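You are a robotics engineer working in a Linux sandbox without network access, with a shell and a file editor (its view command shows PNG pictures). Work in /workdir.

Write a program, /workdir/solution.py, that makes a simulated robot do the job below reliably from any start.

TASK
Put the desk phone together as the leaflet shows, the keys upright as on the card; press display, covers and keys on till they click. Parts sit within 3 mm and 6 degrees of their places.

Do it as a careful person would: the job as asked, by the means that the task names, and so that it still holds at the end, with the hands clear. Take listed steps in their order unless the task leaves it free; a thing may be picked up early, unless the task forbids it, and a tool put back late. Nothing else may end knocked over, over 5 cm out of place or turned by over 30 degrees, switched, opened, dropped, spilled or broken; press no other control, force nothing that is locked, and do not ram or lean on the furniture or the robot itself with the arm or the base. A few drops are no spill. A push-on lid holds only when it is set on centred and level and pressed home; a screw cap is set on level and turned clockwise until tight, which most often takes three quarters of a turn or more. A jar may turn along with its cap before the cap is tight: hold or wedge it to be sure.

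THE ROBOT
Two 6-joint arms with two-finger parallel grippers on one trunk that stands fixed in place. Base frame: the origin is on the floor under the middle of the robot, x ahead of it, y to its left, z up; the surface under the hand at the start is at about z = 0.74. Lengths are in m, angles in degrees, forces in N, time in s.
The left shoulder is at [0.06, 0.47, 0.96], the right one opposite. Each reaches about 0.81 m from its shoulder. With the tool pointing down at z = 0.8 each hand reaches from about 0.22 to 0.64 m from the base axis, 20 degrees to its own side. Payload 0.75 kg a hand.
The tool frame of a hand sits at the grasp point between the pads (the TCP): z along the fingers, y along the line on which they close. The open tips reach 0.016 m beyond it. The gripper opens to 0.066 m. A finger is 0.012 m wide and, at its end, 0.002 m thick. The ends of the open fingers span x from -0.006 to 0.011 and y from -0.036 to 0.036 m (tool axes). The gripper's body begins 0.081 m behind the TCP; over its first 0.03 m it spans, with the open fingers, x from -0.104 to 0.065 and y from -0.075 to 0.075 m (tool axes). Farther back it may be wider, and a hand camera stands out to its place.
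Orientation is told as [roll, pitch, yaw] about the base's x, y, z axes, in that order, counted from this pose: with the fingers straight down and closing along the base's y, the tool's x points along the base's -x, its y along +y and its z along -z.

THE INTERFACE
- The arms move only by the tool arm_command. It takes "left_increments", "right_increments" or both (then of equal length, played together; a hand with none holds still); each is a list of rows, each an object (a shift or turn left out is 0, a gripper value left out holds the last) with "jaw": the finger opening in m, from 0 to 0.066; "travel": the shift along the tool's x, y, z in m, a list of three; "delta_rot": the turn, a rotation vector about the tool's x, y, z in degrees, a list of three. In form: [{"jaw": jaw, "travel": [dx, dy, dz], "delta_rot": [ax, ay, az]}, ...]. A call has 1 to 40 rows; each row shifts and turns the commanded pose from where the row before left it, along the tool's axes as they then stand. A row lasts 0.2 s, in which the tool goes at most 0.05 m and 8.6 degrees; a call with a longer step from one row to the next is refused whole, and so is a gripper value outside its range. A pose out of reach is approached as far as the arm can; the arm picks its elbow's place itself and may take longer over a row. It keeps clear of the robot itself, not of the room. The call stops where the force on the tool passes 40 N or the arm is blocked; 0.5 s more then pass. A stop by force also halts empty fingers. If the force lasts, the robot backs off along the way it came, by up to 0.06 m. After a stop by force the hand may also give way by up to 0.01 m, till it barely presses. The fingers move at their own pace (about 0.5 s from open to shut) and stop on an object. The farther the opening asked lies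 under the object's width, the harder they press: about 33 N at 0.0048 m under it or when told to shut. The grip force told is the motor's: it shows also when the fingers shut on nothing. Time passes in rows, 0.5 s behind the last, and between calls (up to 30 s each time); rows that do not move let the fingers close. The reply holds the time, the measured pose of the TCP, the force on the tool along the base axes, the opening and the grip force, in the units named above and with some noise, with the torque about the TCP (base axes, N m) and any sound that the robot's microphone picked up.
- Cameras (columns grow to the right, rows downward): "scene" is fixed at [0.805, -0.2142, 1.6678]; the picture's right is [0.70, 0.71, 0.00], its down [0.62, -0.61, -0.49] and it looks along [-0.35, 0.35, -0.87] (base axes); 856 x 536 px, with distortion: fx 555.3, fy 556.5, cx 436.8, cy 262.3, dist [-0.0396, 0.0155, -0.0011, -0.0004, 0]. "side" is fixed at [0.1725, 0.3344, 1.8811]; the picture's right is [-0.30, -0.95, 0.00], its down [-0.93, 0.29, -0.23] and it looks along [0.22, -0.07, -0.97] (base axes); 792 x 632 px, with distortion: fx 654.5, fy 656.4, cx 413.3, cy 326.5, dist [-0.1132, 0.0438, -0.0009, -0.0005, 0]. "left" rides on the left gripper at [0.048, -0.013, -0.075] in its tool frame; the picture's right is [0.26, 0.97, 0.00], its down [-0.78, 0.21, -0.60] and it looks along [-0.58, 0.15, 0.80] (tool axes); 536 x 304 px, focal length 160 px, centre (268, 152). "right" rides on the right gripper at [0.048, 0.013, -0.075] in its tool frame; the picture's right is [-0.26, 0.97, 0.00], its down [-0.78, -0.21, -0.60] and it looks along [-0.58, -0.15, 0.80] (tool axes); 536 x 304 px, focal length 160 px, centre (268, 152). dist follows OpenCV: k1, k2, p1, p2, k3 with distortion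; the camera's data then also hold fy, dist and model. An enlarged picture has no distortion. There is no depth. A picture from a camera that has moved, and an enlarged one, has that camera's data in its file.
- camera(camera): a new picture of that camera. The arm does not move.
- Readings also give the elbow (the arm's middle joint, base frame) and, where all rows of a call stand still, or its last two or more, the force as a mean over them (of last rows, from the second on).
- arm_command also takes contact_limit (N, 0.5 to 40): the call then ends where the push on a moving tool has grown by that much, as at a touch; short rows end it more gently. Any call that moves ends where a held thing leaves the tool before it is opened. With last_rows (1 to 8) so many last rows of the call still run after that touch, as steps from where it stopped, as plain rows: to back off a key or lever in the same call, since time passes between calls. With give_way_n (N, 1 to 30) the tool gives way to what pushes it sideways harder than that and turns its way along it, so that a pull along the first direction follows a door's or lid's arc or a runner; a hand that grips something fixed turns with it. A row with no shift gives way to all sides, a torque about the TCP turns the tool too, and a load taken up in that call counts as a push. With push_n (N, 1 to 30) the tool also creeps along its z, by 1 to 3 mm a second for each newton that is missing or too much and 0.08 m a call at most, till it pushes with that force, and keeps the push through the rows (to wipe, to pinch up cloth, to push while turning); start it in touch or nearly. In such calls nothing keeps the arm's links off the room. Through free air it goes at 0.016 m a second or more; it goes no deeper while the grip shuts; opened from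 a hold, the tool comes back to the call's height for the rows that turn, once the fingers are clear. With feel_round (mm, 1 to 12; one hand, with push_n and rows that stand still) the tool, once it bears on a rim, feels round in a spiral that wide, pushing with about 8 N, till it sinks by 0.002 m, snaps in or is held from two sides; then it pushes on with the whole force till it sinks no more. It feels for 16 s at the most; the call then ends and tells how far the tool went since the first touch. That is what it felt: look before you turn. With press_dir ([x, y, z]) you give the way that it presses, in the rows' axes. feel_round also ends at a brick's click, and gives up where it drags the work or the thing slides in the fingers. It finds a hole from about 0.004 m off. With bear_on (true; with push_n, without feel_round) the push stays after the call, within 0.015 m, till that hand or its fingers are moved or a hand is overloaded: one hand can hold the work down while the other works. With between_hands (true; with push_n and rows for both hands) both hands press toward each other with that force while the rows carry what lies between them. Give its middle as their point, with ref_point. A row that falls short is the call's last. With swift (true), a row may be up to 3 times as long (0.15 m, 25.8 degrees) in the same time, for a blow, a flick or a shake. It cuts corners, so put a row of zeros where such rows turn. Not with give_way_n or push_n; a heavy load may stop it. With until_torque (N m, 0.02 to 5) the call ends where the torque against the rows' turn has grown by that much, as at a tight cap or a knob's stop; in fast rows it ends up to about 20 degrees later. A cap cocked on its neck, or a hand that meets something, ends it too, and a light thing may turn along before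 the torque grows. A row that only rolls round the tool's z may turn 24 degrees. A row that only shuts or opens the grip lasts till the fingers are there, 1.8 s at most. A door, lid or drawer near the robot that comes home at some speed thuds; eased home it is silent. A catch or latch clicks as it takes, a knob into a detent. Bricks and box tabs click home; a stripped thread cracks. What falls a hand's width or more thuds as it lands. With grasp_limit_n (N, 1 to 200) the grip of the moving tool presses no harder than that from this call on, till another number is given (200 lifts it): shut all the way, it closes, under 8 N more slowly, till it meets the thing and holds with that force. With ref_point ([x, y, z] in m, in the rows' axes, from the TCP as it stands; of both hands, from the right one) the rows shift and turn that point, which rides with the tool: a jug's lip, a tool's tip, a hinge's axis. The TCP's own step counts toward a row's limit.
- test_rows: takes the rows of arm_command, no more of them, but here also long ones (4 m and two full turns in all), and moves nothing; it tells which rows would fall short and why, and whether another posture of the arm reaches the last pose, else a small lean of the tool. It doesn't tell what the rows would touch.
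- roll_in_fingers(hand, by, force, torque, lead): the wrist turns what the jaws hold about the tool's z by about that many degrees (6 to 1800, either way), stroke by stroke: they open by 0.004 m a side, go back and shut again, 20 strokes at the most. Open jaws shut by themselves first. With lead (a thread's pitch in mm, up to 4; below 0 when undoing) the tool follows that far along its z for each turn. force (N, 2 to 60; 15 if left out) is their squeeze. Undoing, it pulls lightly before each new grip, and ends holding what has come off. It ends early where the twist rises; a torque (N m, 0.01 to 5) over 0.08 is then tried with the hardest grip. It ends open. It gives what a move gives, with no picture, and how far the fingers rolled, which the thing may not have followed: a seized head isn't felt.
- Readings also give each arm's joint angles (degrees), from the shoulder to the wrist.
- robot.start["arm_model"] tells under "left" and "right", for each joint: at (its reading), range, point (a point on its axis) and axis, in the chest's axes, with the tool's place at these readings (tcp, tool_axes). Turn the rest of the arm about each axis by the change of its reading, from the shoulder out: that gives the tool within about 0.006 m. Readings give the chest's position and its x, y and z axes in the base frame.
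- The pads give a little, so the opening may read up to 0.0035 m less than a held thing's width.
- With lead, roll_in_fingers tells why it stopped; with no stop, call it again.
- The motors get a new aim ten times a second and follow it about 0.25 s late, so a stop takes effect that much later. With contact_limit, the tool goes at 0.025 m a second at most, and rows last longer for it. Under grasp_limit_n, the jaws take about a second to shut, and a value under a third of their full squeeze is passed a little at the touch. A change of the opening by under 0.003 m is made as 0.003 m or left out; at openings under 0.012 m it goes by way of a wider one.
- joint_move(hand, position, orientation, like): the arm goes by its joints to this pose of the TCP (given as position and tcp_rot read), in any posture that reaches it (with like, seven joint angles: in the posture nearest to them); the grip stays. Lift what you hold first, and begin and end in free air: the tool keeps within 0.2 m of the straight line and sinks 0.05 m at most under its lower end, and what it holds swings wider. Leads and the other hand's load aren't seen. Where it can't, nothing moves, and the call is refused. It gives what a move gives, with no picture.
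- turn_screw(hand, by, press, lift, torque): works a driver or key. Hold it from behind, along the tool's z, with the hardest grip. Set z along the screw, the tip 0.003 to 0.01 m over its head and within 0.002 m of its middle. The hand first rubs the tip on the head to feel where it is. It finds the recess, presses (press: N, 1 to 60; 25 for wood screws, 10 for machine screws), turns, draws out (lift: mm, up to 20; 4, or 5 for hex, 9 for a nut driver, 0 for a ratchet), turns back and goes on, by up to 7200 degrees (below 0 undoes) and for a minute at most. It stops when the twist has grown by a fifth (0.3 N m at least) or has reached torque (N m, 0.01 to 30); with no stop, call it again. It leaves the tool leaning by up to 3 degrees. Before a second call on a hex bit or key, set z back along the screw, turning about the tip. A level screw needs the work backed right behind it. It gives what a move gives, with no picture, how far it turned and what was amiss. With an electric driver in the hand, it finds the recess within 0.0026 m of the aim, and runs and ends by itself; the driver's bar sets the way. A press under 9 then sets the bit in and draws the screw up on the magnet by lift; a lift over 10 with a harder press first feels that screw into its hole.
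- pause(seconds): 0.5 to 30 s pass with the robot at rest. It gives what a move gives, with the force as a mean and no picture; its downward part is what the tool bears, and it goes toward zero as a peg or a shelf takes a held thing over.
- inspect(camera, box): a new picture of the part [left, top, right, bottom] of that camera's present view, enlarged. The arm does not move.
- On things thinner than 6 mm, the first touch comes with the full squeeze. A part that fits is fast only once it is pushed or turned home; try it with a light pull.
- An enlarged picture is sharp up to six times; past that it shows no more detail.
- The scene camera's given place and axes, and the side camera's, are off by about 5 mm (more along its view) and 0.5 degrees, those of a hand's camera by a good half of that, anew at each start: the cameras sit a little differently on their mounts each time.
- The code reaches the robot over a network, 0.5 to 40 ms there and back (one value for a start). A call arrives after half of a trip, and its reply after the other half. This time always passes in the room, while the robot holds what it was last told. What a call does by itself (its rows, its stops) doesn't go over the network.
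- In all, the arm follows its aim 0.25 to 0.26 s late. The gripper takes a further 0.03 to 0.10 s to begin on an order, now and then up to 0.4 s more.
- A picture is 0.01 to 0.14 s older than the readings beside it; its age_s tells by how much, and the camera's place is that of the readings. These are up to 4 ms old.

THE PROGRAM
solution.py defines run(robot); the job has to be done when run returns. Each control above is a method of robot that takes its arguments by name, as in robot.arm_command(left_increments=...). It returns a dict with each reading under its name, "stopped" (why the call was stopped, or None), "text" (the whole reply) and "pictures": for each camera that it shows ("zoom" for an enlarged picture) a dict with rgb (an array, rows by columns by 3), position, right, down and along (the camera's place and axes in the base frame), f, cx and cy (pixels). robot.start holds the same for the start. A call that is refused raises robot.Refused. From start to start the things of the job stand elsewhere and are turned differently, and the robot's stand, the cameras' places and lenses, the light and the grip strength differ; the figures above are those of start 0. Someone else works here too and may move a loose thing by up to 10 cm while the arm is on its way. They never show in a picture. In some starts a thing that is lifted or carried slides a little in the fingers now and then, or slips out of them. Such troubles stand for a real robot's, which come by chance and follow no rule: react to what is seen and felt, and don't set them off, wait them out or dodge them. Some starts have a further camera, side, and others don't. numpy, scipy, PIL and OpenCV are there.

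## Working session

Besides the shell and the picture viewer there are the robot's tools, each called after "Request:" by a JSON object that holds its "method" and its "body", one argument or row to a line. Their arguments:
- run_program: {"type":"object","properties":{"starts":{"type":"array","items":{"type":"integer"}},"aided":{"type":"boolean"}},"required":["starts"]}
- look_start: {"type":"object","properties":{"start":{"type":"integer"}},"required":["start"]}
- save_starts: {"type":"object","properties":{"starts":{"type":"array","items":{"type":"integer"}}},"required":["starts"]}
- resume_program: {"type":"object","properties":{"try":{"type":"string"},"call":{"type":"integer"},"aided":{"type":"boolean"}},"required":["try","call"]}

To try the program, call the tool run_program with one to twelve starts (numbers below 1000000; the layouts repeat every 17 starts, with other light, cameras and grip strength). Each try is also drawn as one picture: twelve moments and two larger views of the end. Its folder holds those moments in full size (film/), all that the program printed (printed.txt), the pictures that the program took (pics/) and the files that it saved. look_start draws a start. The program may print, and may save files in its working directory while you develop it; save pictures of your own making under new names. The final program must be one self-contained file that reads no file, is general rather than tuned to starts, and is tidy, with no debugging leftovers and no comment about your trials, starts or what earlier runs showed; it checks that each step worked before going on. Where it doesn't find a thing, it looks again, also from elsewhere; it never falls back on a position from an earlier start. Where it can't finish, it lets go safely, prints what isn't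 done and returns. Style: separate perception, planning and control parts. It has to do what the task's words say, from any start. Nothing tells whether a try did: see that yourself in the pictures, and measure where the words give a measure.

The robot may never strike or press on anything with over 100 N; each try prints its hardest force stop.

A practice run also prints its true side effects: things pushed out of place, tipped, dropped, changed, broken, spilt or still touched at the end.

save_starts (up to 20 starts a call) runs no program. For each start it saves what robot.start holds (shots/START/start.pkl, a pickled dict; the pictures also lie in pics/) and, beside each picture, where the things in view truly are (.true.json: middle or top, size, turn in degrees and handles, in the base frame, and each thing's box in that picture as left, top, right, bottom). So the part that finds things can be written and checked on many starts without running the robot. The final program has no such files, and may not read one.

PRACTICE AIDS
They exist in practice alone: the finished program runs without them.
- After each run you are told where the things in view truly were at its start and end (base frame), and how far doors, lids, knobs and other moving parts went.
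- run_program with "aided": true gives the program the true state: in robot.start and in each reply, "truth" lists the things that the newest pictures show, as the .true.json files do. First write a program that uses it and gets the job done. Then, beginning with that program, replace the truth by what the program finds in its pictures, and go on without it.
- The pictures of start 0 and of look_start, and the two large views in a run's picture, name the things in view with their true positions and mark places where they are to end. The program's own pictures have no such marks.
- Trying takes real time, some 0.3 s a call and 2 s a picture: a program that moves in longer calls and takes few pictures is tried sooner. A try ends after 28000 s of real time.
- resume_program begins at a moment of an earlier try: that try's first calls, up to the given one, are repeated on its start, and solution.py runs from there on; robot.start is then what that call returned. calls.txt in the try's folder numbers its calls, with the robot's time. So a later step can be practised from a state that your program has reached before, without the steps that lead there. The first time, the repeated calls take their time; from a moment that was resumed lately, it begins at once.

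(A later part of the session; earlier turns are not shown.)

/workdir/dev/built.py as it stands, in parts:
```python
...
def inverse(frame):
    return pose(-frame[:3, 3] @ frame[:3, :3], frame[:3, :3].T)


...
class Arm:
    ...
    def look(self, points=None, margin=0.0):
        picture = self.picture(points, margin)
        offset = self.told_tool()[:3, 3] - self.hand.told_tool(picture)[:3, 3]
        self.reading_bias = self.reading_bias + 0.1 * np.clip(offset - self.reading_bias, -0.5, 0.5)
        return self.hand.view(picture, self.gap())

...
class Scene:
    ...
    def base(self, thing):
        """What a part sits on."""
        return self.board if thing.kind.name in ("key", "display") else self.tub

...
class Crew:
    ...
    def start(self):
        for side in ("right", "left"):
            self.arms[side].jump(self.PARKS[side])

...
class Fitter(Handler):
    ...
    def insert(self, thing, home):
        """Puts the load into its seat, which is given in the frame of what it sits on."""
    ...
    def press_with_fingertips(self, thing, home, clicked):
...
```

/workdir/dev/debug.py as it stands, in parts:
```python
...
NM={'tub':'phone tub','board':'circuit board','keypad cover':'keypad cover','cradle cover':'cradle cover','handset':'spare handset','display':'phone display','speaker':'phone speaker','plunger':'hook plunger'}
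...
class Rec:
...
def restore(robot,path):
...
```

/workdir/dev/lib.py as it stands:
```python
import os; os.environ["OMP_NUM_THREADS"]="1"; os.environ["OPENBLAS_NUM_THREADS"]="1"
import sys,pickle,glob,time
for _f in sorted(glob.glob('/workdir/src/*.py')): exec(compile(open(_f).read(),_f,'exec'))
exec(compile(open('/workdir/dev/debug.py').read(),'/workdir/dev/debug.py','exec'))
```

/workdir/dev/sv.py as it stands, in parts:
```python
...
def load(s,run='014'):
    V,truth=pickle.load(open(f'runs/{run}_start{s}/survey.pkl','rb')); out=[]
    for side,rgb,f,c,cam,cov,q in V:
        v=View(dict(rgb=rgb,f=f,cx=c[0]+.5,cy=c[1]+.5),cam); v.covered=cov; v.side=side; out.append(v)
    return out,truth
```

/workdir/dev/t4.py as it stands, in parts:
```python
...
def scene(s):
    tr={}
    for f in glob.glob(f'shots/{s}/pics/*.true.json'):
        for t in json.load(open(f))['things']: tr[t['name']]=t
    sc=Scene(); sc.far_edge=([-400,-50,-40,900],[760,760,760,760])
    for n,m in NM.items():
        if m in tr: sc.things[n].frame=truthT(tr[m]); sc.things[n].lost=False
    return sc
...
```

```bash
cd /workdir; cat > dev/p1.py <<'E'
from lib import *
run,a,b=sys.argv[1],int(sys.argv[2]),int(sys.argv[3])
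f=open(f'runs/{run}/calls.pkl','rb')
while True:
    try: n,name,k,out=pickle.load(f)
    except EOFError: break
    if a<=n<=b and name=='arm_command':
        side=[s for s in('left','right') if s+'_increments' in k][0]
        rows=k[side+'_increments']
        print(n,side,len(rows),rows[0].get('jaw'),np.array(out[side+'_position'])*1000,out[side+'_tcp_rot'],'gap',out[side+'_finger_gap'],'F',out[side+'_contact_force'],out.get('heard'), {a:b for a,b in k.items() if 'incre' not in a})
        if out.get('heard') and 'pop' in str(out.get('heard')): print('    TEXT', [l for l in out['text'].splitlines() if 'pop' in l])
E
python3 dev/p1.py 019_start17 724 734; echo;  python3 dev/p1.py 020_start27 872 882; echo; python3 dev/p1.py 020_start34 728 738; echo; python3 dev/p1.py 024_start38 1056 1066; echo; python3 dev/p1.py 025_start46 740 754
```

```text
725 left 3 None [382.7 168.  783.5] [0.1, 19.2, -2.1] gap 0.0181 F [1.6, -1.0, 2.5] None {}
726 left 3 None [382.6 168.  783.4] [0.2, 19.1, -2.0] gap 0.0181 F [5.1, -2.0, 8.3] None {}
727 left 3 None [382.6 168.1 783.3] [0.0, 19.1, -1.9] gap 0.0181 F [5.2, -2.6, 10.8] None {}
728 left 3 None [382.4 168.1 783.2] [0.0, 19.1, -1.9] gap 0.0181 F [0.2, 0.9, 12.5] None {}
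729 left 3 None [382.3 168.2 783.1] [0.0, 19.2, -1.9] gap 0.0181 F [3.8, -2.5, 15.1] None {}
730 left 3 None [382.2 168.5 782.2] [0.1, 19.1, -1.9] gap 0.0181 F [2.7, -3.5, 19.4] snap {}
731 left 2 None [382.1 168.4 782.5] [0.0, 19.1, -1.9] gap 0.0181 F [-1.2, 0.5, -4.2] None {}
732 left 1 0.022 [382.7 168.3 784.1] [0.0, 19.0, -1.9] gap 0.0221 F [0.2, 0.0, -2.6] pop {}
    TEXT ['heard: pop']
733 left 4 None [384.4 166.9 823.7] [-0.6, 18.2, -2.2] gap 0.0221 F [-1.2, 1.7, -3.3] None {}
734 left 3 0.066 [384.8 166.9 859.2] [-1.0, 17.4, -2.3] gap 0.0655 F [-1.1, 1.0, -2.7] None {}

872 left 2 None [414.7  64.  785.7] [-4.0, -36.0, 4.5] gap 0.0181 F [0.3, -2.0, 0.7] None {'push_n': 8, 'feel_round': 4, 'press_dir': [0.5807029557109397, 0.04118849763572366, 0.8130729271664937]}
874 left 3 None [414.6  64.2 785.5] [-3.9, -36.1, 4.3] gap 0.0181 F [3.2, -5.2, 4.0] None {}
875 left 3 None [414.3  64.3 785.3] [-3.6, -36.1, 3.8] gap 0.0181 F [4.1, -4.7, 5.1] None {}
876 left 3 None [414.3  64.4 785.2] [-3.7, -36.1, 3.8] gap 0.0181 F [5.8, -7.8, 9.2] None {}
877 left 3 None [414.   64.5 784.9] [-3.7, -36.2, 3.7] gap 0.0181 F [5.6, -8.4, 11.8] None {}
878 left 3 None [413.6  65.  784. ] [-3.8, -36.0, 3.8] gap 0.0181 F [4.7, -8.2, 14.2] snap {}
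879 left 2 None [413.3  65.1 783.9] [-3.7, -36.0, 3.5] gap 0.0181 F [1.7, -3.6, -2.1] None {}
880 left 1 0.022 [412.9  64.7 785.5] [-3.8, -35.9, 3.6] gap 0.0218 F [1.2, -1.8, -2.8] pop {}
    TEXT ['heard: pop']
881 left 4 None [413.   63.2 826.6] [-4.6, -35.9, 3.7] gap 0.0221 F [2.2, -3.2, -3.5] None {}
882 left 3 0.066 [411.   63.8 861.4] [-4.8, -35.6, 3.6] gap 0.066 F [0.7, -0.7, -4.0] None {}

728 left 1 None [386.3 163.7 791.6] [-0.4, 17.7, -2.5] gap 0.0183 F [0.4, 0.4, 1.9] None {}
729 left 1 None [386.1 163.7 791.5] [-0.3, 17.7, -2.1] gap 0.0183 F [-1.3, -0.1, 1.0] None {}
730 left 1 None [385.9 163.8 791.4] [-0.4, 17.8, -2.5] gap 0.0183 F [-1.4, 0.9, 2.0] None {}
731 left 3 None [385.2 164.  789.2] [-0.2, 18.0, -2.7] gap 0.0183 F [1.8, -0.4, 3.5] None {}
732 left 3 None [387.  162.3 785.2] [-0.2, 17.9, -2.3] gap 0.0183 F [-3.9, 4.5, 2.2] None {}
733 left 3 None [386.8 162.5 782.2] [-0.5, 17.8, -2.2] gap 0.0183 F [4.2, -2.5, 12.6] snap {}
735 left 2 None [386.8 162.4 782.3] [-0.5, 17.8, -2.1] gap 0.0183 F [-0.7, 1.8, 3.5] None {}
736 left 1 0.022 [386.8 162.5 782.4] [-0.2, 17.7, -2.0] gap 0.0218 F [-1.0, 2.1, -0.4] pop {}
    TEXT ['heard: pop']
737 left 4 None [388.2 161.7 816. ] [0.0, 17.6, -1.4] gap 0.0222 F [-0.6, 0.8, -3.7] None {}
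738 left 3 0.066 [389.1 160.5 846.4] [0.2, 17.5, -0.8] gap 0.066 F [-0.4, 1.0, -3.2] None {}

1056 left 3 None [485.1 219.9 789.8] [0.8, -13.0, 2.6] gap 0.0156 F [-2.2, 2.9, 2.4] None {}
1057 left 3 None [486.7 218.9 787. ] [0.4, -13.0, 2.2] gap 0.0156 F [-4.9, 2.9, 5.9] None {}
1058 left 2 None [486.8 218.8 786.9] [0.5, -13.0, 2.1] gap 0.0156 F [-7.0, 4.6, 6.2] None {}
1060 left 3 None [487.2 218.5 786.8] [0.5, -13.1, 1.7] gap 0.0156 F [-4.2, 2.2, 10.5] None {}
1061 left 3 None [487.2 218.5 786.6] [0.6, -13.2, 1.5] gap 0.0154 F [-1.2, 0.7, 14.0] None {}
1062 left 3 None [487.1 218.5 785.8] [0.7, -13.3, 1.4] gap 0.0156 F [1.1, -1.2, 16.9] snap {}
1063 left 2 None [487.1 218.4 785.9] [0.7, -13.3, 1.4] gap 0.0154 F [0.1, 0.2, 4.7] None {}
1064 left 1 0.019 [487.1 218.3 786.3] [0.6, -13.3, 1.4] gap 0.0188 F [-0.5, 0.1, 1.2] pop {}
    TEXT ['heard: pop']
1065 left 4 None [486.7 218.8 821.4] [0.5, -13.3, 1.5] gap 0.0194 F [0.7, 0.8, -3.6] None {}
1066 left 3 0.066 [486.6 219.1 852.9] [0.6, -13.2, 1.7] gap 0.0655 F [-0.3, -0.6, -3.6] None {}

740 left 1 None [597.1 260.3 786.8] [2.4, 27.2, -176.0] gap 0.018 F [0.1, -0.5, 2.2] None {}
741 left 1 None [597.6 259.8 786.7] [2.4, 27.5, -176.3] gap 0.018 F [1.1, -0.8, 1.6] None {}
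742 left 2 None [596.6 259.8 783.2] [2.4, 27.3, -176.2] gap 0.018 F [-1.3, 1.7, 2.8] None {}
743 left 3 None [599.5 257.9 782.5] [2.5, 27.8, -176.1] gap 0.018 F [-9.2, 4.1, 6.9] None {}
745 left 3 None [600.1 257.8 782.2] [2.4, 28.0, -176.3] gap 0.018 F [-4.1, 2.5, 10.8] None {}
746 left 3 None [600.2 257.8 782. ] [2.4, 28.0, -176.4] gap 0.018 F [-1.9, 0.4, 13.4] None {}
747 left 3 None [600.2 257.8 781.9] [2.4, 28.0, -176.3] gap 0.018 F [1.0, -0.1, 16.6] None {}
748 left 3 None [600.1 257.9 781.8] [2.3, 28.0, -176.6] gap 0.018 F [3.8, -2.0, 19.9] None {}
749 left 3 None [599.8 258.  781.7] [2.2, 28.0, -176.9] gap 0.018 F [4.8, -2.6, 23.3] None {}
750 left 3 None [599.7 258.1 781.5] [2.0, 28.0, -177.3] gap 0.018 F [10.6, -5.4, 28.4] snap {}
751 left 2 None [599.5 258.  782.2] [2.1, 28.0, -177.2] gap 0.018 F [-1.5, -0.1, 5.3] pop {}
    TEXT ['heard: pop']
752 left 1 0.022 [600.3 258.  783.4] [2.5, 28.1, -176.7] gap 0.0212 F [0.6, 0.1, 1.1] pop {}
    TEXT ['heard: pop']
753 left 4 None [599.9 256.4 816.1] [2.8, 28.1, -176.9] gap 0.022 F [-0.6, 0.7, -3.0] None {}
754 left 3 0.066 [600.4 255.9 847.5] [3.1, 28.1, -176.7] gap 0.0659 F [0.7, 0.1, -3.1] None {}
```

```bash
cd /workdir; cat runs/*/log.txt | grep -o "heard: .*" | sort | uniq -c; grep -n "def opening" -A22 src/h_plan.py; grep -n "def pressing" -A25 src/h_plan.py; grep -n "class Fingers" -A50 src/e_hand.py; tail -5 runs/020_start34/log.txt | cut -c1-600
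```

```text
      6 heard: pop
    476 heard: snap
347:    def opening(self, thing, grasp, frame, least):
348-        """The widest useful opening of the fingers round a part at a pose."""
349-        for play in (9, 7, 5, 4, 3, 2):
350-            opening = min(grasp.span + 2 * play, Arm.OPEN)
351-            bodies = [*self.scene.bodies(thing), (thing.kind.shape, frame)]
352-            if play > least and self.scene.hand_clearance(frame @ grasp.tool, opening, bodies) > 1 + play / 4:
353-                return opening
354-        return min(grasp.span + 2 * least, Arm.OPEN)
355-
356-    def pressing(self, point, working):
357-        """An arm, and a pose of its tool with the fingertips on a point."""
358-        choices = []
359-        for side, lean, yaw in itertools.product(self.hands, (0, -15, -28, -40), (0, -25, 25)):
360-            hand = self.hands[side]
361-            x, y, _ = point - hand.kinematics.shoulder
362-            turn = rot_z(np.arctan2(y, x) + yaw * DEG) @ FINGERS_DOWN @ rot_y(lean * DEG)
363-            tool = pose(point - turn @ Fingers.TIP + 5 * abs(np.sin(lean * DEG)) * UP, turn)
364-            awkward = 40 * DEG / max(hand.room(tool), 1e-3) + (lean / 18) ** 2 + abs(yaw) / 50 + 2 * (side != working)
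365-            choices.append((awkward, side, tool))
366-        return min(choices, key=lambda choice: choice[0])[1:]
367-
368-    def viewpoint(self, target, distance, sides, swerve=0.0):
369-        """An arm, and a pose of its tool, that show a target from as nearly above as may be."""
356:    def pressing(self, point, working):
357-        """An arm, and a pose of its tool with the fingertips on a point."""
358-        choices = []
359-        for side, lean, yaw in itertools.product(self.hands, (0, -15, -28, -40), (0, -25, 25)):
360-            hand = self.hands[side]
361-            x, y, _ = point - hand.kinematics.shoulder
362-            turn = rot_z(np.arctan2(y, x) + yaw * DEG) @ FINGERS_DOWN @ rot_y(lean * DEG)
363-            tool = pose(point - turn @ Fingers.TIP + 5 * abs(np.sin(lean * DEG)) * UP, turn)
364-            awkward = 40 * DEG / max(hand.room(tool), 1e-3) + (lean / 18) ** 2 + abs(yaw) / 50 + 2 * (side != working)
365-            choices.append((awkward, side, tool))
366-        return min(choices, key=lambda choice: choice[0])[1:]
367-
368-    def viewpoint(self, target, distance, sides, swerve=0.0):
369-        """An arm, and a pose of its tool, that show a target from as nearly above as may be."""
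370-        for slant, side in itertools.product(np.array([10, 22, 34, 45, 55]) * DEG, sides):
371-            hand = self.hands[side]
372-            back = rot_z(swerve) @ unit((hand.kinematics.shoulder - target) * (1, 1, 0))
373-            for lean, facing in ((slant, back), (-slant, back), (slant, np.array([-1.0, 0, 0]))):
374-                tool = hand.aimed(target + distance * (np.sin(lean) * back + np.cos(lean) * UP), target, facing)
375-                if hand.room(tool) > 6 * DEG and self.scene.hand_clearance(tool, Arm.OPEN, self.scene.bodies()) > 9:
376-                    return side, tool
377-        return None, None
378-
379-    def side_view(self, target, distance, bearing, sides):
380-        """An arm, and a pose of its tool, that show a target aslant from a given side."""
381-        for slant, side, turn in itertools.product((40, 30, 18, 5), sides, (0, 50, -50, 100, -100, 180)):
3:class Fingers:
4-    """The two wedge-shaped fingers in the tool frame, at a given opening."""
5-
6-    TIP = np.array([4.0, 0.0, 15.3])  # middle of the line between the fingertips
7-    # Points are (x, distance outward of the tip's inner edge, z).
8-    LINES = (((8.82, 1.57, 15.57), (14.61, 15.26, -14.43), 25),
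9-             ((-0.74, -0.18, 14.8), (-18.78, 4.9, -35.2), 30),
10-             ((0.26, -0.18, 14.8), (7.82, 0.08, 15.57), 14),
11-             ((9.4, 0.38, 12.57), (16.53, 4.14, -24.43), 12))
12-    # Convex pieces as rows of (x, z, inner face, outer face): blade, knuckle and root.
13-    PIECES = (((8.9, 15.6, 0, 1.5), (-0.8, 14.9, -0.2, 1.5), (19.5, -39, 5.5, 26.5),
14-               (-25.5, -53, 6.6, 28), (-23, -60, 7, 28), (20, -60, 7, 28)),
15-              tuple((20 + 8.7 * np.cos(a), -51 + 8.7 * np.sin(a), 6, 27.5) for a in np.arange(12) * np.pi / 6),
16-              ((20.5, -59, 7, 29), (-22, -59, 7, 29), (-22, -85, 7, 36), (17, -80, 7, 36)))
17-
18-    def __init__(self, gap):
19-        def both(points):
20-            return [(np.array(points, float) + (0, gap / 2, 0)) * (1, side, 1) for side in (1, -1)]
21-
22-        lines = [(a, b, count) for *ends, count in self.LINES for a, b in both(ends)]
23-        self.points = np.vstack([a + np.outer((np.arange(n) + 0.5) / n, b - a) for a, b, n in lines])
24-        self.along = np.vstack([np.tile(unit(b - a), (n, 1)) for a, b, n in lines])
25-        self.pieces = [hull for piece in self.PIECES
26-                       for hull in both([(x, y, z) for x, z, *faces in piece for y in faces])]
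27-
28-    def edges_from(self, eye):
29-        return self.points, self.points, np.ones(len(self.points)), np.full(len(self.points), ANY)
30-
31-    def hides(self, eye, points):
32-        return np.zeros(len(points), bool)
33-
34-    def cover(self, view, tool):
35-        mask = np.zeros(view.covered.shape, np.uint8)
36-        for hull in self.pieces:
37-            pixels = np.clip(view.pixels(carry(tool, hull)), -20000, 20000)
38-            cv2.fillConvexPoly(mask, cv2.convexHull(pixels.round().astype(np.int32)), 1)
39-        width = 3 + 2 * round(view.f / 350)
40-        view.covered = cv2.dilate(mask, np.ones((width, width), np.uint8)) > 0
41-
42-
43-class Hand:
44-    """Where an arm's tool and camera truly are for given motor readings."""
45-
46-    ERROR_SPREAD = np.r_[np.array([1, 0.5, 0.7, 2.5, 1.5, 4]) * DEG, 1.5, 1.5, 1.2]
47-
48-    def __init__(self, side):
49-        sign = 1 if side == "left" else -1
50-        self.kinematics = Kinematics((60, 470 * sign, 960))
51-        along = unit(np.array([-0.5767, 0.1528 * sign, 0.8025]))
52-        right = unit(np.cross(along, UP))
53-        self.told_mount = pose((48.1, -12.9 * sign, -75), np.c_[right, np.cross(along, right), along])
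784     loose speaker 0.0 0
784     loose plunger 0.0 0
784     play [-1.1 0.2 0.0|-0.0 0.0 -0.1]
784 SEAT handset 0.74 [-0.5 0.7 -1.2|0.4 -0.4 -0.5] TRUE [-76.   -0.3] yaw -1 tilt 0 z [29. 65.]
784 == checkpoint handset t=978
```

```bash
cd /workdir; cat > solution.py <<'E'
def run(robot):
    def go(jaw, **k):
        r = robot.arm_command(left_increments=[{"jaw": jaw, "travel": [0, 0, 0]}], **k)
        print(jaw, k, r.get("heard"), r["left_finger_gap"], r["left_finger_force"], r["left_position"], r["left_contact_force"], r["time_s"])
    print(robot.start["left_position"], robot.start["left_finger_gap"])
    go(0.022)
E
cat dev/lib.py | head -120
```

```text
import os; os.environ["OMP_NUM_THREADS"]="1"; os.environ["OPENBLAS_NUM_THREADS"]="1"
import sys,pickle,glob,time
for _f in sorted(glob.glob('/workdir/src/*.py')): exec(compile(open(_f).read(),_f,'exec'))
exec(compile(open('/workdir/dev/debug.py').read(),'/workdir/dev/debug.py','exec'))
```

Request:
{"method": "resume_program", "body": {
  "try": "020_start34",
  "call": 735,
  "aided": true
}}

```text
start 34: the program ran to its end; ended at 914 s after 1 calls; force stops 0; side effects: ph cover is still touched; picture: runs/026_start34/film.png
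truly, at the start (base frame, m): phone tub middle [0.445, 0.2, 0.752], turned -90.0 degrees; circuit board middle [0.324, 0.402, 0.751], turned -91.0 degrees; phone speaker middle [0.293, 0.285, 0.748], turned 159.0 degrees; hook plunger middle [0.349, -0.091, 0.757], turned 50.0 degrees; spare handset middle [0.577, -0.184, 0.758], turned 139.0 degrees; phone display middle [0.277, 0.184, 0.75], turned -83.0 degrees; cradle cover middle [0.342, 0.621, 0.749], turned 163.0 degrees; keypad cover middle [0.541, 0.493, 0.746], turned 90.0 degrees; eight keycap middle [0.252, 0.102, 0.747], turned 47.0 degrees; star keycap middle [0.598, 0.178, 0.747], turned 30.0 degrees; three keycap middle [0.578, 0.073, 0.747], turned -8.0 degrees; five keycap middle [0.46, 0.005, 0.747], turned 104.0 degrees; pound keycap middle [0.589, 0.129, 0.747], turned 29.0 degrees; one keycap middle [0.453, -0.091, 0.747], turned -1.0 degrees; seven keycap middle [0.573, 0.235, 0.747], turned -168.0 degrees; zero keycap middle [0.457, 0.05, 0.747], turned 53.0 degrees
truly, at the end (base frame, m): phone tub middle [0.444, 0.205, 0.752], turned -91.0 degrees; circuit board middle [0.444, 0.177, 0.76], turned -91.0 degrees; phone speaker middle [0.418, 0.282, 0.754], turned 98.0 degrees; hook plunger middle [0.466, 0.28, 0.763], turned 89.0 degrees; spare handset middle [0.577, -0.184, 0.758], turned 139.0 degrees; phone display middle [0.499, 0.175, 0.761], turned 89.0 degrees; cradle cover middle [0.446, 0.281, 0.768], turned -91.0 degrees; keypad cover middle [0.444, 0.175, 0.765], turned -91.0 degrees; eight keycap middle [0.401, 0.189, 0.772], turned -91.0 degrees; star keycap middle [0.379, 0.216, 0.772], turned -91.0 degrees; three keycap middle [0.447, 0.163, 0.772], turned -90.0 degrees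; five keycap middle [0.424, 0.189, 0.772], turned -91.0 degrees; pound keycap middle [0.378, 0.164, 0.772], turned -92.0 degrees; one keycap middle [0.448, 0.215, 0.772], turned -91.0 degrees; seven keycap middle [0.402, 0.215, 0.772], turned -91.0 degrees; zero keycap middle [0.378, 0.19, 0.772], turned -91.0 degrees
[0.3869, 0.1625, 0.7823] 0.0183
0.022 {} pop 0.0218 0.1 [0.3869, 0.1626, 0.7824] [-0.7, 1.9, -0.4] 914.3
```

```bash
cd /workdir; cat > dev/pop_a.py <<'E'
def run(robot):
    def go(jaw, travel=(0,0,0), **k):
        row = {"travel": list(travel)}
        if jaw is not None: row["jaw"] = jaw
        r = robot.arm_command(left_increments=[row], **k)
        t = [(x['name'], x.get('middle')) for x in r.get('truth', []) if 'keypad' in x['name'] or 'pound' in x['name']]
        print(jaw, k, r.get("heard"), r["left_finger_gap"], r["left_finger_force"], r["left_position"], r["left_contact_force"], r["time_s"], t)
    print(robot.start["left_position"], robot.start["left_finger_gap"])
    STEPS
E
sed 's/STEPS/go(0.0205); go(None,(0,0,-0.006)); go(None,(0,0,-0.02))/' dev/pop_a.py > solution.py
```

```text
(no output)
```

Request:
{"method": "resume_program", "body": {
  "try": "020_start34",
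  "call": 735,
  "aided": true
}}

```text
start 34: the program ran to its end; ended at 916 s after 3 calls; force stops 0; side effects: none; picture: runs/027_start34/film.png
truly, at the start (base frame, m): phone tub middle [0.445, 0.2, 0.752], turned -90.0 degrees; circuit board middle [0.324, 0.402, 0.751], turned -91.0 degrees; phone speaker middle [0.293, 0.285, 0.748], turned 159.0 degrees; hook plunger middle [0.349, -0.091, 0.757], turned 50.0 degrees; spare handset middle [0.577, -0.184, 0.758], turned 139.0 degrees; phone display middle [0.277, 0.184, 0.75], turned -83.0 degrees; cradle cover middle [0.342, 0.621, 0.749], turned 163.0 degrees; keypad cover middle [0.541, 0.493, 0.746], turned 90.0 degrees; eight keycap middle [0.252, 0.102, 0.747], turned 47.0 degrees; star keycap middle [0.598, 0.178, 0.747], turned 30.0 degrees; three keycap middle [0.578, 0.073, 0.747], turned -8.0 degrees; five keycap middle [0.46, 0.005, 0.747], turned 104.0 degrees; pound keycap middle [0.589, 0.129, 0.747], turned 29.0 degrees; one keycap middle [0.453, -0.091, 0.747], turned -1.0 degrees; seven keycap middle [0.573, 0.235, 0.747], turned -168.0 degrees; zero keycap middle [0.457, 0.05, 0.747], turned 53.0 degrees
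truly, at the end (base frame, m): phone tub middle [0.444, 0.205, 0.752], turned -91.0 degrees; circuit board middle [0.444, 0.176, 0.76], turned -91.0 degrees; hook plunger middle [0.466, 0.28, 0.763], turned 89.0 degrees; spare handset middle [0.577, -0.184, 0.758], turned 139.0 degrees; phone display middle [0.499, 0.175, 0.761], turned 89.0 degrees; cradle cover middle [0.446, 0.281, 0.768], turned -91.0 degrees; keypad cover middle [0.444, 0.175, 0.765], turned -91.0 degrees; eight keycap middle [0.401, 0.189, 0.772], turned -90.0 degrees; star keycap middle [0.378, 0.215, 0.772], turned -91.0 degrees; three keycap middle [0.446, 0.162, 0.772], turned -90.0 degrees; five keycap middle [0.424, 0.188, 0.772], turned -91.0 degrees; pound keycap middle [0.377, 0.163, 0.772], turned -91.0 degrees; one keycap middle [0.447, 0.214, 0.772], turned -91.0 degrees; seven keycap middle [0.401, 0.215, 0.772], turned -91.0 degrees; zero keycap middle [0.378, 0.189, 0.772], turned -91.0 degrees; four keycap middle [0.424, 0.214, 0.772], turned -91.0 degrees
[0.3869, 0.1625, 0.7823] 0.0183
0.0205 {} pop 0.0198 0.5 [0.3867, 0.1623, 0.7826] [0.0, 1.3, -0.1] 914.3 [('keypad cover', None), ('pound keycap', None)]
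None {} None 0.0198 0.0 [0.3869, 0.1624, 0.7837] [-2.9, 2.4, -0.7] 915.0 [('keypad cover', None), ('pound keycap', None)]
None {} None 0.0198 0.2 [0.3894, 0.1629, 0.7943] [-0.5, 1.1, -3.3] 915.7 [('keypad cover', None), ('pound keycap', None)]
```

```bash
cd /workdir; sed 's/STEPS/go(0.022, grasp_limit_n=4); go(None,(0,0,-0.006)); go(None,(0,0,-0.02))/' dev/pop_a.py > solution.py
```

```text
(no output)
```

Request:
{"method": "resume_program", "body": {
  "try": "020_start34",
  "call": 735,
  "aided": true
}}

```text
start 34: the program ran to its end; ended at 916 s after 3 calls; force stops 0; side effects: none; picture: runs/028_start34/film.png
truly, at the start (base frame, m): phone tub middle [0.445, 0.2, 0.752], turned -90.0 degrees; circuit board middle [0.324, 0.402, 0.751], turned -91.0 degrees; phone speaker middle [0.293, 0.285, 0.748], turned 159.0 degrees; hook plunger middle [0.349, -0.091, 0.757], turned 50.0 degrees; spare handset middle [0.577, -0.184, 0.758], turned 139.0 degrees; phone display middle [0.277, 0.184, 0.75], turned -83.0 degrees; cradle cover middle [0.342, 0.621, 0.749], turned 163.0 degrees; keypad cover middle [0.541, 0.493, 0.746], turned 90.0 degrees; eight keycap middle [0.252, 0.102, 0.747], turned 47.0 degrees; star keycap middle [0.598, 0.178, 0.747], turned 30.0 degrees; three keycap middle [0.578, 0.073, 0.747], turned -8.0 degrees; five keycap middle [0.46, 0.005, 0.747], turned 104.0 degrees; pound keycap middle [0.589, 0.129, 0.747], turned 29.0 degrees; one keycap middle [0.453, -0.091, 0.747], turned -1.0 degrees; seven keycap middle [0.573, 0.235, 0.747], turned -168.0 degrees; zero keycap middle [0.457, 0.05, 0.747], turned 53.0 degrees
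truly, at the end (base frame, m): phone tub middle [0.444, 0.205, 0.752], turned -91.0 degrees; circuit board middle [0.444, 0.177, 0.76], turned -91.0 degrees; hook plunger middle [0.466, 0.28, 0.763], turned 89.0 degrees; spare handset middle [0.577, -0.184, 0.758], turned 139.0 degrees; phone display middle [0.499, 0.175, 0.761], turned 89.0 degrees; cradle cover middle [0.446, 0.281, 0.768], turned -91.0 degrees; keypad cover middle [0.444, 0.175, 0.765], turned -91.0 degrees; eight keycap middle [0.401, 0.189, 0.772], turned -91.0 degrees; star keycap middle [0.379, 0.216, 0.772], turned -91.0 degrees; three keycap middle [0.447, 0.163, 0.772], turned -90.0 degrees; five keycap middle [0.424, 0.189, 0.772], turned -91.0 degrees; pound keycap middle [0.378, 0.164, 0.772], turned -92.0 degrees; one keycap middle [0.448, 0.215, 0.772], turned -91.0 degrees; seven keycap middle [0.402, 0.215, 0.772], turned -91.0 degrees; zero keycap middle [0.378, 0.19, 0.772], turned -91.0 degrees; four keycap middle [0.425, 0.215, 0.772], turned -91.0 degrees
[0.3869, 0.1625, 0.7823] 0.0183
0.022 {'grasp_limit_n': 4} pop 0.0218 0.1 [0.3869, 0.1626, 0.7824] [-0.7, 1.9, -0.4] 914.3 [('keypad cover', None), ('pound keycap', None)]
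None {} None 0.0222 0.1 [0.3867, 0.1624, 0.7837] [-2.3, 1.3, -2.9] 915.0 [('keypad cover', None), ('pound keycap', None)]
None {} None 0.0222 0.2 [0.3895, 0.1631, 0.7942] [-0.5, 1.1, -3.3] 915.7 [('keypad cover', None), ('pound keycap', None)]
```

```bash
cd /workdir; cat dev/res.sh; cat dev/debug.py; for r in 019_start17 020_start27 020_start34 024_start38 025_start46; do ls runs/$r/ck | tr '\n' ' '; echo; grep -n "== checkpoint" runs/$r/log.txt | tail -5; done
```

```text
#!/bin/bash
# usage: res.sh ckpath ["extra python"]
cat > /workdir/solution.py <<F
import sys; sys.path.insert(0,'/workdir/dev')
from lib import *
def run(robot):
    job=restore(robot,'/workdir/runs/$1.ck'); crew,scene,planner,fitter=job.crew,job.scene,job.planner,job.fitter
    try:
        ${2:-job.assemble()}
    except Trouble as t: print('Giving up',t)
    job.finish(); summary(job)
F
import os,sys,pickle,glob,time
cv2.setNumThreads(1)
np.set_printoptions(precision=1,suppress=True,linewidth=220)
NM={'tub':'phone tub','board':'circuit board','keypad cover':'keypad cover','cradle cover':'cradle cover','handset':'spare handset','display':'phone display','speaker':'phone speaker','plunger':'hook plunger'}
NM.update({'key '+a:b+' keycap' for a,b in zip('123456789*0#','one two three four five six seven eight nine star zero pound'.split())})
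SH={NM[k]:v.shape for k,v in KINDS.items() if k!='key'}
def truthT(t): return flat_pose(t['centre'][0]*1000,t['centre'][1]*1000,740,t['yaw']*DEG)
def down(x,y,z,yaw=0): return pose((x,y,z),rot_z(yaw*DEG)@FINGERS_DOWN)
def draw(view,bodies,screens=(),k=1):
    im=(255*(view.rgb[:,:,::-1]/255.)**.7).astype(np.uint8).copy()
    im[view.covered]=im[view.covered]//2+np.uint8([60,0,0])
    if k!=1: im=cv2.resize(im,None,fx=k,fy=k,interpolation=cv2.INTER_CUBIC)
    P,A,W,*_=visible_edges(view,bodies,screens) if bodies else ([],[],[])
    if len(P):
        for (u,v),w in zip((view.pixels(P)+.5)*k-.5,W): cv2.circle(im,(int(u*8),int(v*8)),6,(0,0,255) if w>.6 else (0,255,255),-1,cv2.LINE_AA,3)
    return im
def grid(ims,n,w,h):
    o=[]
    for im in ims:
        k=min(w/im.shape[1],h/im.shape[0]); im=cv2.resize(im,None,fx=k,fy=k,interpolation=cv2.INTER_AREA); z=np.zeros((h,w,3),np.uint8); z[:im.shape[0],:im.shape[1]]=im[:h,:w]; o.append(z)
    while len(o)%n: o.append(np.zeros_like(o[0]))
    return np.vstack([np.hstack(o[i:i+n]) for i in range(0,len(o),n)])
class Rec:
    now=None
    def __init__(s,robot): s.r=robot; s.start=robot.start; s.Refused=robot.Refused; s.n=0; s.t=0; s.truth={t['name']:t for t in robot.start.get('truth',[])}; Rec.now=s; s.log=open('log.txt','w',buffering=1); s.calls=open('calls.pkl','wb')
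    def __getattr__(s,n):
        def f(**k):
            try: out=getattr(s.r,n)(**k)
            except s.Refused as e: note('!! REFUSED',n,str(e)[:300]); raise
            s.n+=1; s.t=out.get('time_s',s.t); pickle.dump((s.n,n,k,{a:b for a,b in out.items() if a not in('pictures','truth')}),s.calls); s.calls.flush()
            s.truth.update({t['name']:t for t in out.get('truth',[])})
            for l in out['text'].split('\n'):
                if any(w in l.lower() for w in('sound','heard','click','thud','stopped','out of reach')): note('  !',l[:170])
            return out
        return f
def note(*a,quiet=False):
    r=Rec.now; s=' '.join(str(x) for x in a).replace('np.float64','').replace('array','')
    if r: r.log.write(f'{r.n} {s}\n')
    else: print(s)
def st(v): return '[%.1f %.1f %.1f|%.1f %.1f %.1f]'%(*v[:3],*(v[3:]/DEG))
def off(T,goal): return st(step_from(inverse(goal)@T,np.zeros(3)))
def step_text(m,p): return st(step_from(m,p))
def describe(plan):
    z=plan.grasp.tool[:3,:3]; return 'w%g lean %.0f at %s yaw %.0f'%(plan.grasp.width,np.arcsin(z[2,0])/DEG,plan.start[:2,3].round(),yaw_of((plan.start@plan.grasp.tool)[:3,:3]@FINGERS_DOWN)/DEG)
def truly(thing):
    tr=Rec.now.truth; a,b=tr.get(NM[thing.name]),tr.get('phone tub')
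    if not a or not b: return ''
    p=carry(inverse(truthT(b)),np.array(a['centre'])*1000)
    return 'TRUE %s yaw %.0f tilt %s z %s'%(p[:2],wrap((a['yaw']-b['yaw'])*DEG)/DEG,a.get('tilt'),np.array(a['foot_top_z'])*1000-740)
def shown(what,view,bodies,*more,screens=()):
    more=list(more)
    if more and isinstance(more[-1],Kind):
        kind=more.pop(); T=more.pop(); tr=[t for n,t in Rec.now.truth.items() if n==NM.get(kind.name) or (kind.name=='key' and 'keycap' in n)]
        t=min(tr,key=lambda t:norm((truthT(t)-T)[:2,3]),default=None); more.append(T[:3,3].round())
        if t and norm((truthT(t)-T)[:2,3])<25: more+=[t['name'],'d',(T-truthT(t))[:3,3],'yaw %.0f'%(wrap(yaw_of(T)-t['yaw']*DEG)/DEG)]
    note(what,*more); os.makedirs('dbg',exist_ok=True); n=Rec.now.n; name='dbg/%04d_%s'%(n,what.split()[0])
    cv2.imwrite(name+'.jpg',draw(view,bodies,screens),[1,85])
    shapes={id(k.shape):n for n,k in {**KINDS,**PARTS}.items()}
    pickle.dump(dict(png=cv2.imencode('.jpg',view.rgb,[1,97])[1],f=view.f,centre=view.centre,camera=view.camera,tool=view.tool,covered=np.packbits(view.covered),bodies=[(shapes[id(s)],f) for s,f in bodies],screens=[(shapes[id(s)],f) for s,f in screens]),open(name+'.pkl','wb'))
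def load_shown(path):
    d=pickle.load(open(path,'rb')); rgb=cv2.imdecode(d['png'],1); v=View(dict(rgb=rgb,f=d['f'],cx=d['centre'][0]+.5,cy=d['centre'][1]+.5),d['camera']); v.tool=d['tool']
    v.covered=np.unpackbits(d['covered'])[:v.covered.size].reshape(v.covered.shape)>0
    K={**KINDS,**PARTS}; v.names=[n for n,f in d['bodies']]
    return v,[(K[n].shape,f) for n,f in d['bodies']],[(K[n].shape,f) for n,f in d['screens']]
def keep_face(ink,label,score):
    if Rec.now: os.makedirs('faces',exist_ok=True); cv2.imwrite('faces/%s_%04d_%03d.png'%(label.replace('*','s').replace('#','p'),Rec.now.n,score*1000),(ink*255).astype(np.uint8))
def checkpoint(name,crew):
    r=Rec.now; sc=crew.scene
    arms={s:{k:(v if k!='hand' else (v.mount,v.errors)) for k,v in a.__dict__.items() if k!='link'} for s,a in crew.arms.items()}
    os.makedirs('ck',exist_ok=True)
    if not os.path.exists('ck/map.pk'): pickle.dump(sc.map.__dict__,open('ck/map.pk','wb'))
    pickle.dump(dict(arms=arms,truth=r.truth,n=r.n,working=crew.working,things=[(t.name,t.frame,t.lost,t.fitted) for t in sc.things.values()],fell=[t.name for t in sc.things.values() if t.fell],far=sc.far_edge,
        readings={k:v for k,v in crew.link.readings.items() if k not in('pictures',)}),open('ck/'+name.replace(' ','_').replace('*','s').replace('#','p')+'.ck','wb')); note('== checkpoint',name,'t=%.0f'%r.t)
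def restore(robot,path):
    d=pickle.load(open(path,'rb')); r=Rec(robot) if robot else None
    if r: r.truth=d['truth']; r.n=d['n']
    else: r=type('R',(),{})()
    r.start={**d['readings'],'pictures':{s:a['lens'] for s,a in d['arms'].items()}}; job=Job(r); crew=job.crew
    for s,a in d['arms'].items():
        arm=crew.arms[s]; arm.hand.mount,arm.hand.errors=a.pop('hand'); arm.__dict__.update(a)
    crew.working=d['working']; sc=crew.scene; sc.far_edge=d['far']
    sc.map=TableMap.__new__(TableMap); sc.map.__dict__.update(pickle.load(open(os.path.dirname(path)+'/map.pk','rb')))
    for n,f,lost,fit in d['things']: t=sc.things[n]; t.frame,t.lost,t.fitted,t.fell=f,lost,fit,n in d.get("fell",())
    return job

def summary(job):
    r=Rec.now; L=open('log.txt').read()
    print('calls',r.n,'t=%.0f'%r.t,'feel',L.count('  feel'),'fingertips',L.count('  fingertips'),'relays',L.count('set down'),'cpu %.0f'%time.process_time())
def wrap(angle): return (angle + np.pi) % (2 * np.pi) - np.pi
def tru_of(name):
    return Rec.now.truth.get(NM[name]) if Rec.now else None
def rummaged(what,thing,views,best,others,place,radius,*more):
    if not Rec.now: return
    shape=KINDS[thing.kind.name].shape; t=tru_of(thing.name); n=Rec.now.n
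    txt='none' if best is None else '%.2f ev %.0f at %s up %s'%(best.support,best.evidence,carry(best.frame,shape.middle),np.round(best.frame[2,:3]*10))
    note('RUM',what,thing.name,place[:2].round(),radius,len(views),'views:',txt,*more,'| TRUE',t and (np.array(t['centre'])*1000,t.get('tilt'),np.array(t['foot_top_z'])*1000-740))
    os.makedirs('dbg',exist_ok=True); name='dbg/%04d_rum'%n
    cv2.imwrite(name+'.jpg',grid([draw(v,[(shape,f)] if best else [],others) for v,f in zip(views,best.frames if best else views)],2,536,304),[1,85])
    shapes={id(k.shape):n for n,k in {**KINDS,**PARTS}.items()}
    pickle.dump(dict(views=[dict(png=cv2.imencode('.jpg',v.rgb,[1,97])[1],f=v.f,centre=v.centre,camera=v.camera,tool=v.tool,covered=np.packbits(v.covered)) for v in views],name=thing.name,frame=thing.frame,place=place,radius=radius,best=best and best.frame,truth=t,others=[(shapes[id(s)],f) for s,f in others]),open(name+'.rum','wb'))
def load_rum(path):
    d=pickle.load(open(path,'rb')); V=[]
    for e in d['views']:
        v=View(dict(rgb=cv2.imdecode(e['png'],1),f=e['f'],cx=e['centre'][0]+.5,cy=e['centre'][1]+.5),e['camera']); v.tool=e['tool']; v.covered=np.unpackbits(e['covered'])[:v.covered.size].reshape(v.covered.shape)>0; V.append(v)
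    K={**KINDS,**PARTS}; d['views']=V; d['others']=[(K[n].shape,f) for n,f in d['others']]; return d
def butterfingers(job,chance,seed,once=True):
    """dev only: opens the fingers at a random row of a carrying move"""
    rng=np.random.default_rng(seed); crew=job.crew; link=crew.link; call=link.call; st={'load':None,'left':None}; done=set()
    def f(name,**k):
        load=crew.load
        if name=='arm_command' and load and 'feel_round' not in k:
            if st['load'] is not load:
                st['load']=load; c=chance(load.thing.name) if callable(chance) else chance
                st['left']=None
                if rng.random()<c and load.thing.name not in done: st['left']=(rng.integers(1,4),rng.random())
            if st['left']:
                key=[a for a in k if a.endswith('_increments')][0]; rows=k[key]; left,share=st['left']; st['n']=st.get('n',0)
                st['left']=(left-(len(rows)>3 or st.get('lifted') is load),share); st['lifted']=load
                if st['left'][0]<=0:
                    i=int(share**.6*len(rows)); st['left']=None; done.add(load.thing.name)
                    rows=[dict(r) for r in rows[:i+2]]; rows[i]['jaw']=min(load.grasp.width+8,66)/1000
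                    call(name,**{key:rows}); out=call(name,**{key:[{'travel':[0,0,0],'jaw':max(load.grasp.width-6,0)/1000}]})
                    note('DROPPED',load.thing.name,'row',i,'at',carry(crew.load_pose(),load.thing.kind.shape.middle))
                    return {**out,'stopped':'dropped'}
        return call(name,**k)
    link.call=f
board.ck cradle_cover.ck display.ck handset.ck key_0.ck key_1.ck key_2.ck key_3.ck key_4.ck key_5.ck key_6.ck key_7.ck key_8.ck key_9.ck key_p.ck key_s.ck keypad_cover.ck map.pk plunger.ck speaker.ck survey.ck 
478:622 == checkpoint key 9 t=796
509:657 == checkpoint key * t=836
540:695 == checkpoint key 0 t=883
572:735 == checkpoint key # t=935
602:786 == checkpoint handset t=1000
board.ck cradle_cover.ck display.ck handset.ck key_0.ck key_1.ck key_2.ck key_3.ck key_4.ck key_5.ck key_6.ck key_7.ck key_8.ck key_9.ck key_p.ck key_s.ck keypad_cover.ck map.pk plunger.ck speaker.ck survey.ck trouble0.ck trouble1.ck 
745:883 == checkpoint key 9 t=1188
789:945 == checkpoint key * t=1274
824:977 == checkpoint key 0 t=1317
861:1012 == checkpoint key # t=1362
900:1061 == checkpoint handset t=1421
board.ck cradle_cover.ck display.ck handset.ck key_0.ck key_1.ck key_2.ck key_3.ck key_4.ck key_5.ck key_6.ck key_7.ck key_8.ck key_9.ck key_p.ck key_s.ck keypad_cover.ck map.pk plunger.ck speaker.ck survey.ck trouble0.ck 
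569:638 == checkpoint key 9 t=798
603:671 == checkpoint key * t=832
640:705 == checkpoint key 0 t=875
675:739 == checkpoint key # t=917
714:784 == checkpoint handset t=978
board.ck cradle_cover.ck display.ck handset.ck key_0.ck key_1.ck key_2.ck key_3.ck key_4.ck key_5.ck key_6.ck key_7.ck key_8.ck key_9.ck key_p.ck key_s.ck keypad_cover.ck map.pk plunger.ck speaker.ck survey.ck trouble0.ck trouble1.ck trouble2.ck trouble3.ck trouble4.ck trouble5.ck trouble6.ck 
652:993 == checkpoint key * t=1527
681:1024 == checkpoint key 0 t=1557
714:1067 == checkpoint key # t=1602
722:1080 == checkpoint trouble6 t=1624
752:1149 == checkpoint handset t=1769
board.ck cradle_cover.ck display.ck handset.ck key_0.ck key_1.ck key_2.ck key_3.ck key_4.ck key_5.ck key_6.ck key_7.ck key_8.ck key_9.ck key_p.ck key_s.ck keypad_cover.ck map.pk plunger.ck speaker.ck survey.ck trouble0.ck 
566:709 == checkpoint key 9 t=952
598:755 == checkpoint key * t=1005
628:790 == checkpoint key 0 t=1048
657:820 == checkpoint key # t=1080
690:865 == checkpoint handset t=1145
```

```bash
cd /workdir; cat > dev/pop_b.py <<'E'
import sys; sys.path.insert(0,'/workdir/dev')
from lib import *
def run(robot):
    job=restore(robot,'/workdir/runs/CK.ck'); crew,scene,planner,fitter=job.crew,job.scene,job.planner,job.fitter
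    def zs():
        return {n:(Rec.now.truth.get(NM[n]) or {}).get('foot_top_z') for n in ('keypad cover','cradle cover','display','board','KEY')}
    print(zs())
    for name in ('KEY','keypad cover','display','cradle cover'):
        t=scene.things[name]; home=inverse(scene.base(t).frame)@t.frame; c=crew.link.clicks
        if name.startswith('key '): t.kind.press_at=(0,0)
        try: fitter.press_with_fingertips(t,home,lambda: crew.link.clicks>c)
        except Trouble as e: print(e)
        crew.arm.look()
        print(name,crew.link.clicks-c,zs())
E
sed 's/CK/020_start34\/ck\/key_p/; s/KEY/key #/g' dev/pop_b.py > solution.py
```

```text
(no output)
```

Request:
{"method": "resume_program", "body": {
  "try": "020_start34",
  "call": 739,
  "aided": true
}}

```text
start 34: the program ran to its end; ended at 986 s after 66 calls; force stops 0; side effects: none; picture: runs/029_start34/film.png
truly, at the start (base frame, m): phone tub middle [0.445, 0.2, 0.752], turned -90.0 degrees; circuit board middle [0.324, 0.402, 0.751], turned -91.0 degrees; phone speaker middle [0.293, 0.285, 0.748], turned 159.0 degrees; hook plunger middle [0.349, -0.091, 0.757], turned 50.0 degrees; spare handset middle [0.577, -0.184, 0.758], turned 139.0 degrees; phone display middle [0.277, 0.184, 0.75], turned -83.0 degrees; cradle cover middle [0.342, 0.621, 0.749], turned 163.0 degrees; keypad cover middle [0.541, 0.493, 0.746], turned 90.0 degrees; eight keycap middle [0.252, 0.102, 0.747], turned 47.0 degrees; star keycap middle [0.598, 0.178, 0.747], turned 30.0 degrees; three keycap middle [0.578, 0.073, 0.747], turned -8.0 degrees; five keycap middle [0.46, 0.005, 0.747], turned 104.0 degrees; pound keycap middle [0.589, 0.129, 0.747], turned 29.0 degrees; one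 keycap middle [0.453, -0.091, 0.747], turned -1.0 degrees; seven keycap middle [0.573, 0.235, 0.747], turned -168.0 degrees; zero keycap middle [0.457, 0.05, 0.747], turned 53.0 degrees
truly, at the end (base frame, m): phone tub middle [0.444, 0.205, 0.752], turned -91.0 degrees; circuit board middle [0.443, 0.177, 0.76], turned -91.0 degrees; hook plunger middle [0.466, 0.281, 0.763], turned 89.0 degrees; spare handset middle [0.577, -0.184, 0.758], turned 139.0 degrees; phone display middle [0.498, 0.176, 0.761], turned 89.0 degrees; cradle cover middle [0.446, 0.281, 0.768], turned -91.0 degrees; keypad cover middle [0.444, 0.176, 0.766], turned -91.0 degrees; eight keycap middle [0.4, 0.19, 0.772], turned -91.0 degrees; star keycap middle [0.377, 0.216, 0.772], turned -91.0 degrees; three keycap middle [0.445, 0.163, 0.772], turned -90.0 degrees; five keycap middle [0.423, 0.189, 0.772], turned -91.0 degrees; pound keycap middle [0.376, 0.164, 0.772], turned -92.0 degrees; one keycap middle [0.446, 0.215, 0.772], turned -91.0 degrees; seven keycap middle [0.4, 0.216, 0.772], turned -91.0 degrees; zero keycap middle [0.377, 0.19, 0.772], turned -91.0 degrees; four keycap middle [0.423, 0.215, 0.772], turned -91.0 degrees
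{'keypad cover': [0.759, 0.772], 'cradle cover': [0.759, 0.777], 'display': [0.751, 0.771], 'board': [0.749, 0.772], 'key #': [0.764, 0.779]}
key # 0 {'keypad cover': [0.759, 0.772], 'cradle cover': [0.759, 0.777], 'display': [0.751, 0.771], 'board': [0.749, 0.772], 'key #': [0.764, 0.779]}
keypad cover 1 {'keypad cover': [0.759, 0.772], 'cradle cover': [0.759, 0.777], 'display': [0.751, 0.771], 'board': [0.749, 0.772], 'key #': [0.764, 0.779]}
display 0 {'keypad cover': [0.759, 0.772], 'cradle cover': [0.759, 0.777], 'display': [0.751, 0.771], 'board': [0.749, 0.772], 'key #': [0.764, 0.779]}
cradle cover 0 {'keypad cover': [0.759, 0.772], 'cradle cover': [0.759, 0.777], 'display': [0.751, 0.771], 'board': [0.749, 0.772], 'key #': [0.764, 0.779]}
```

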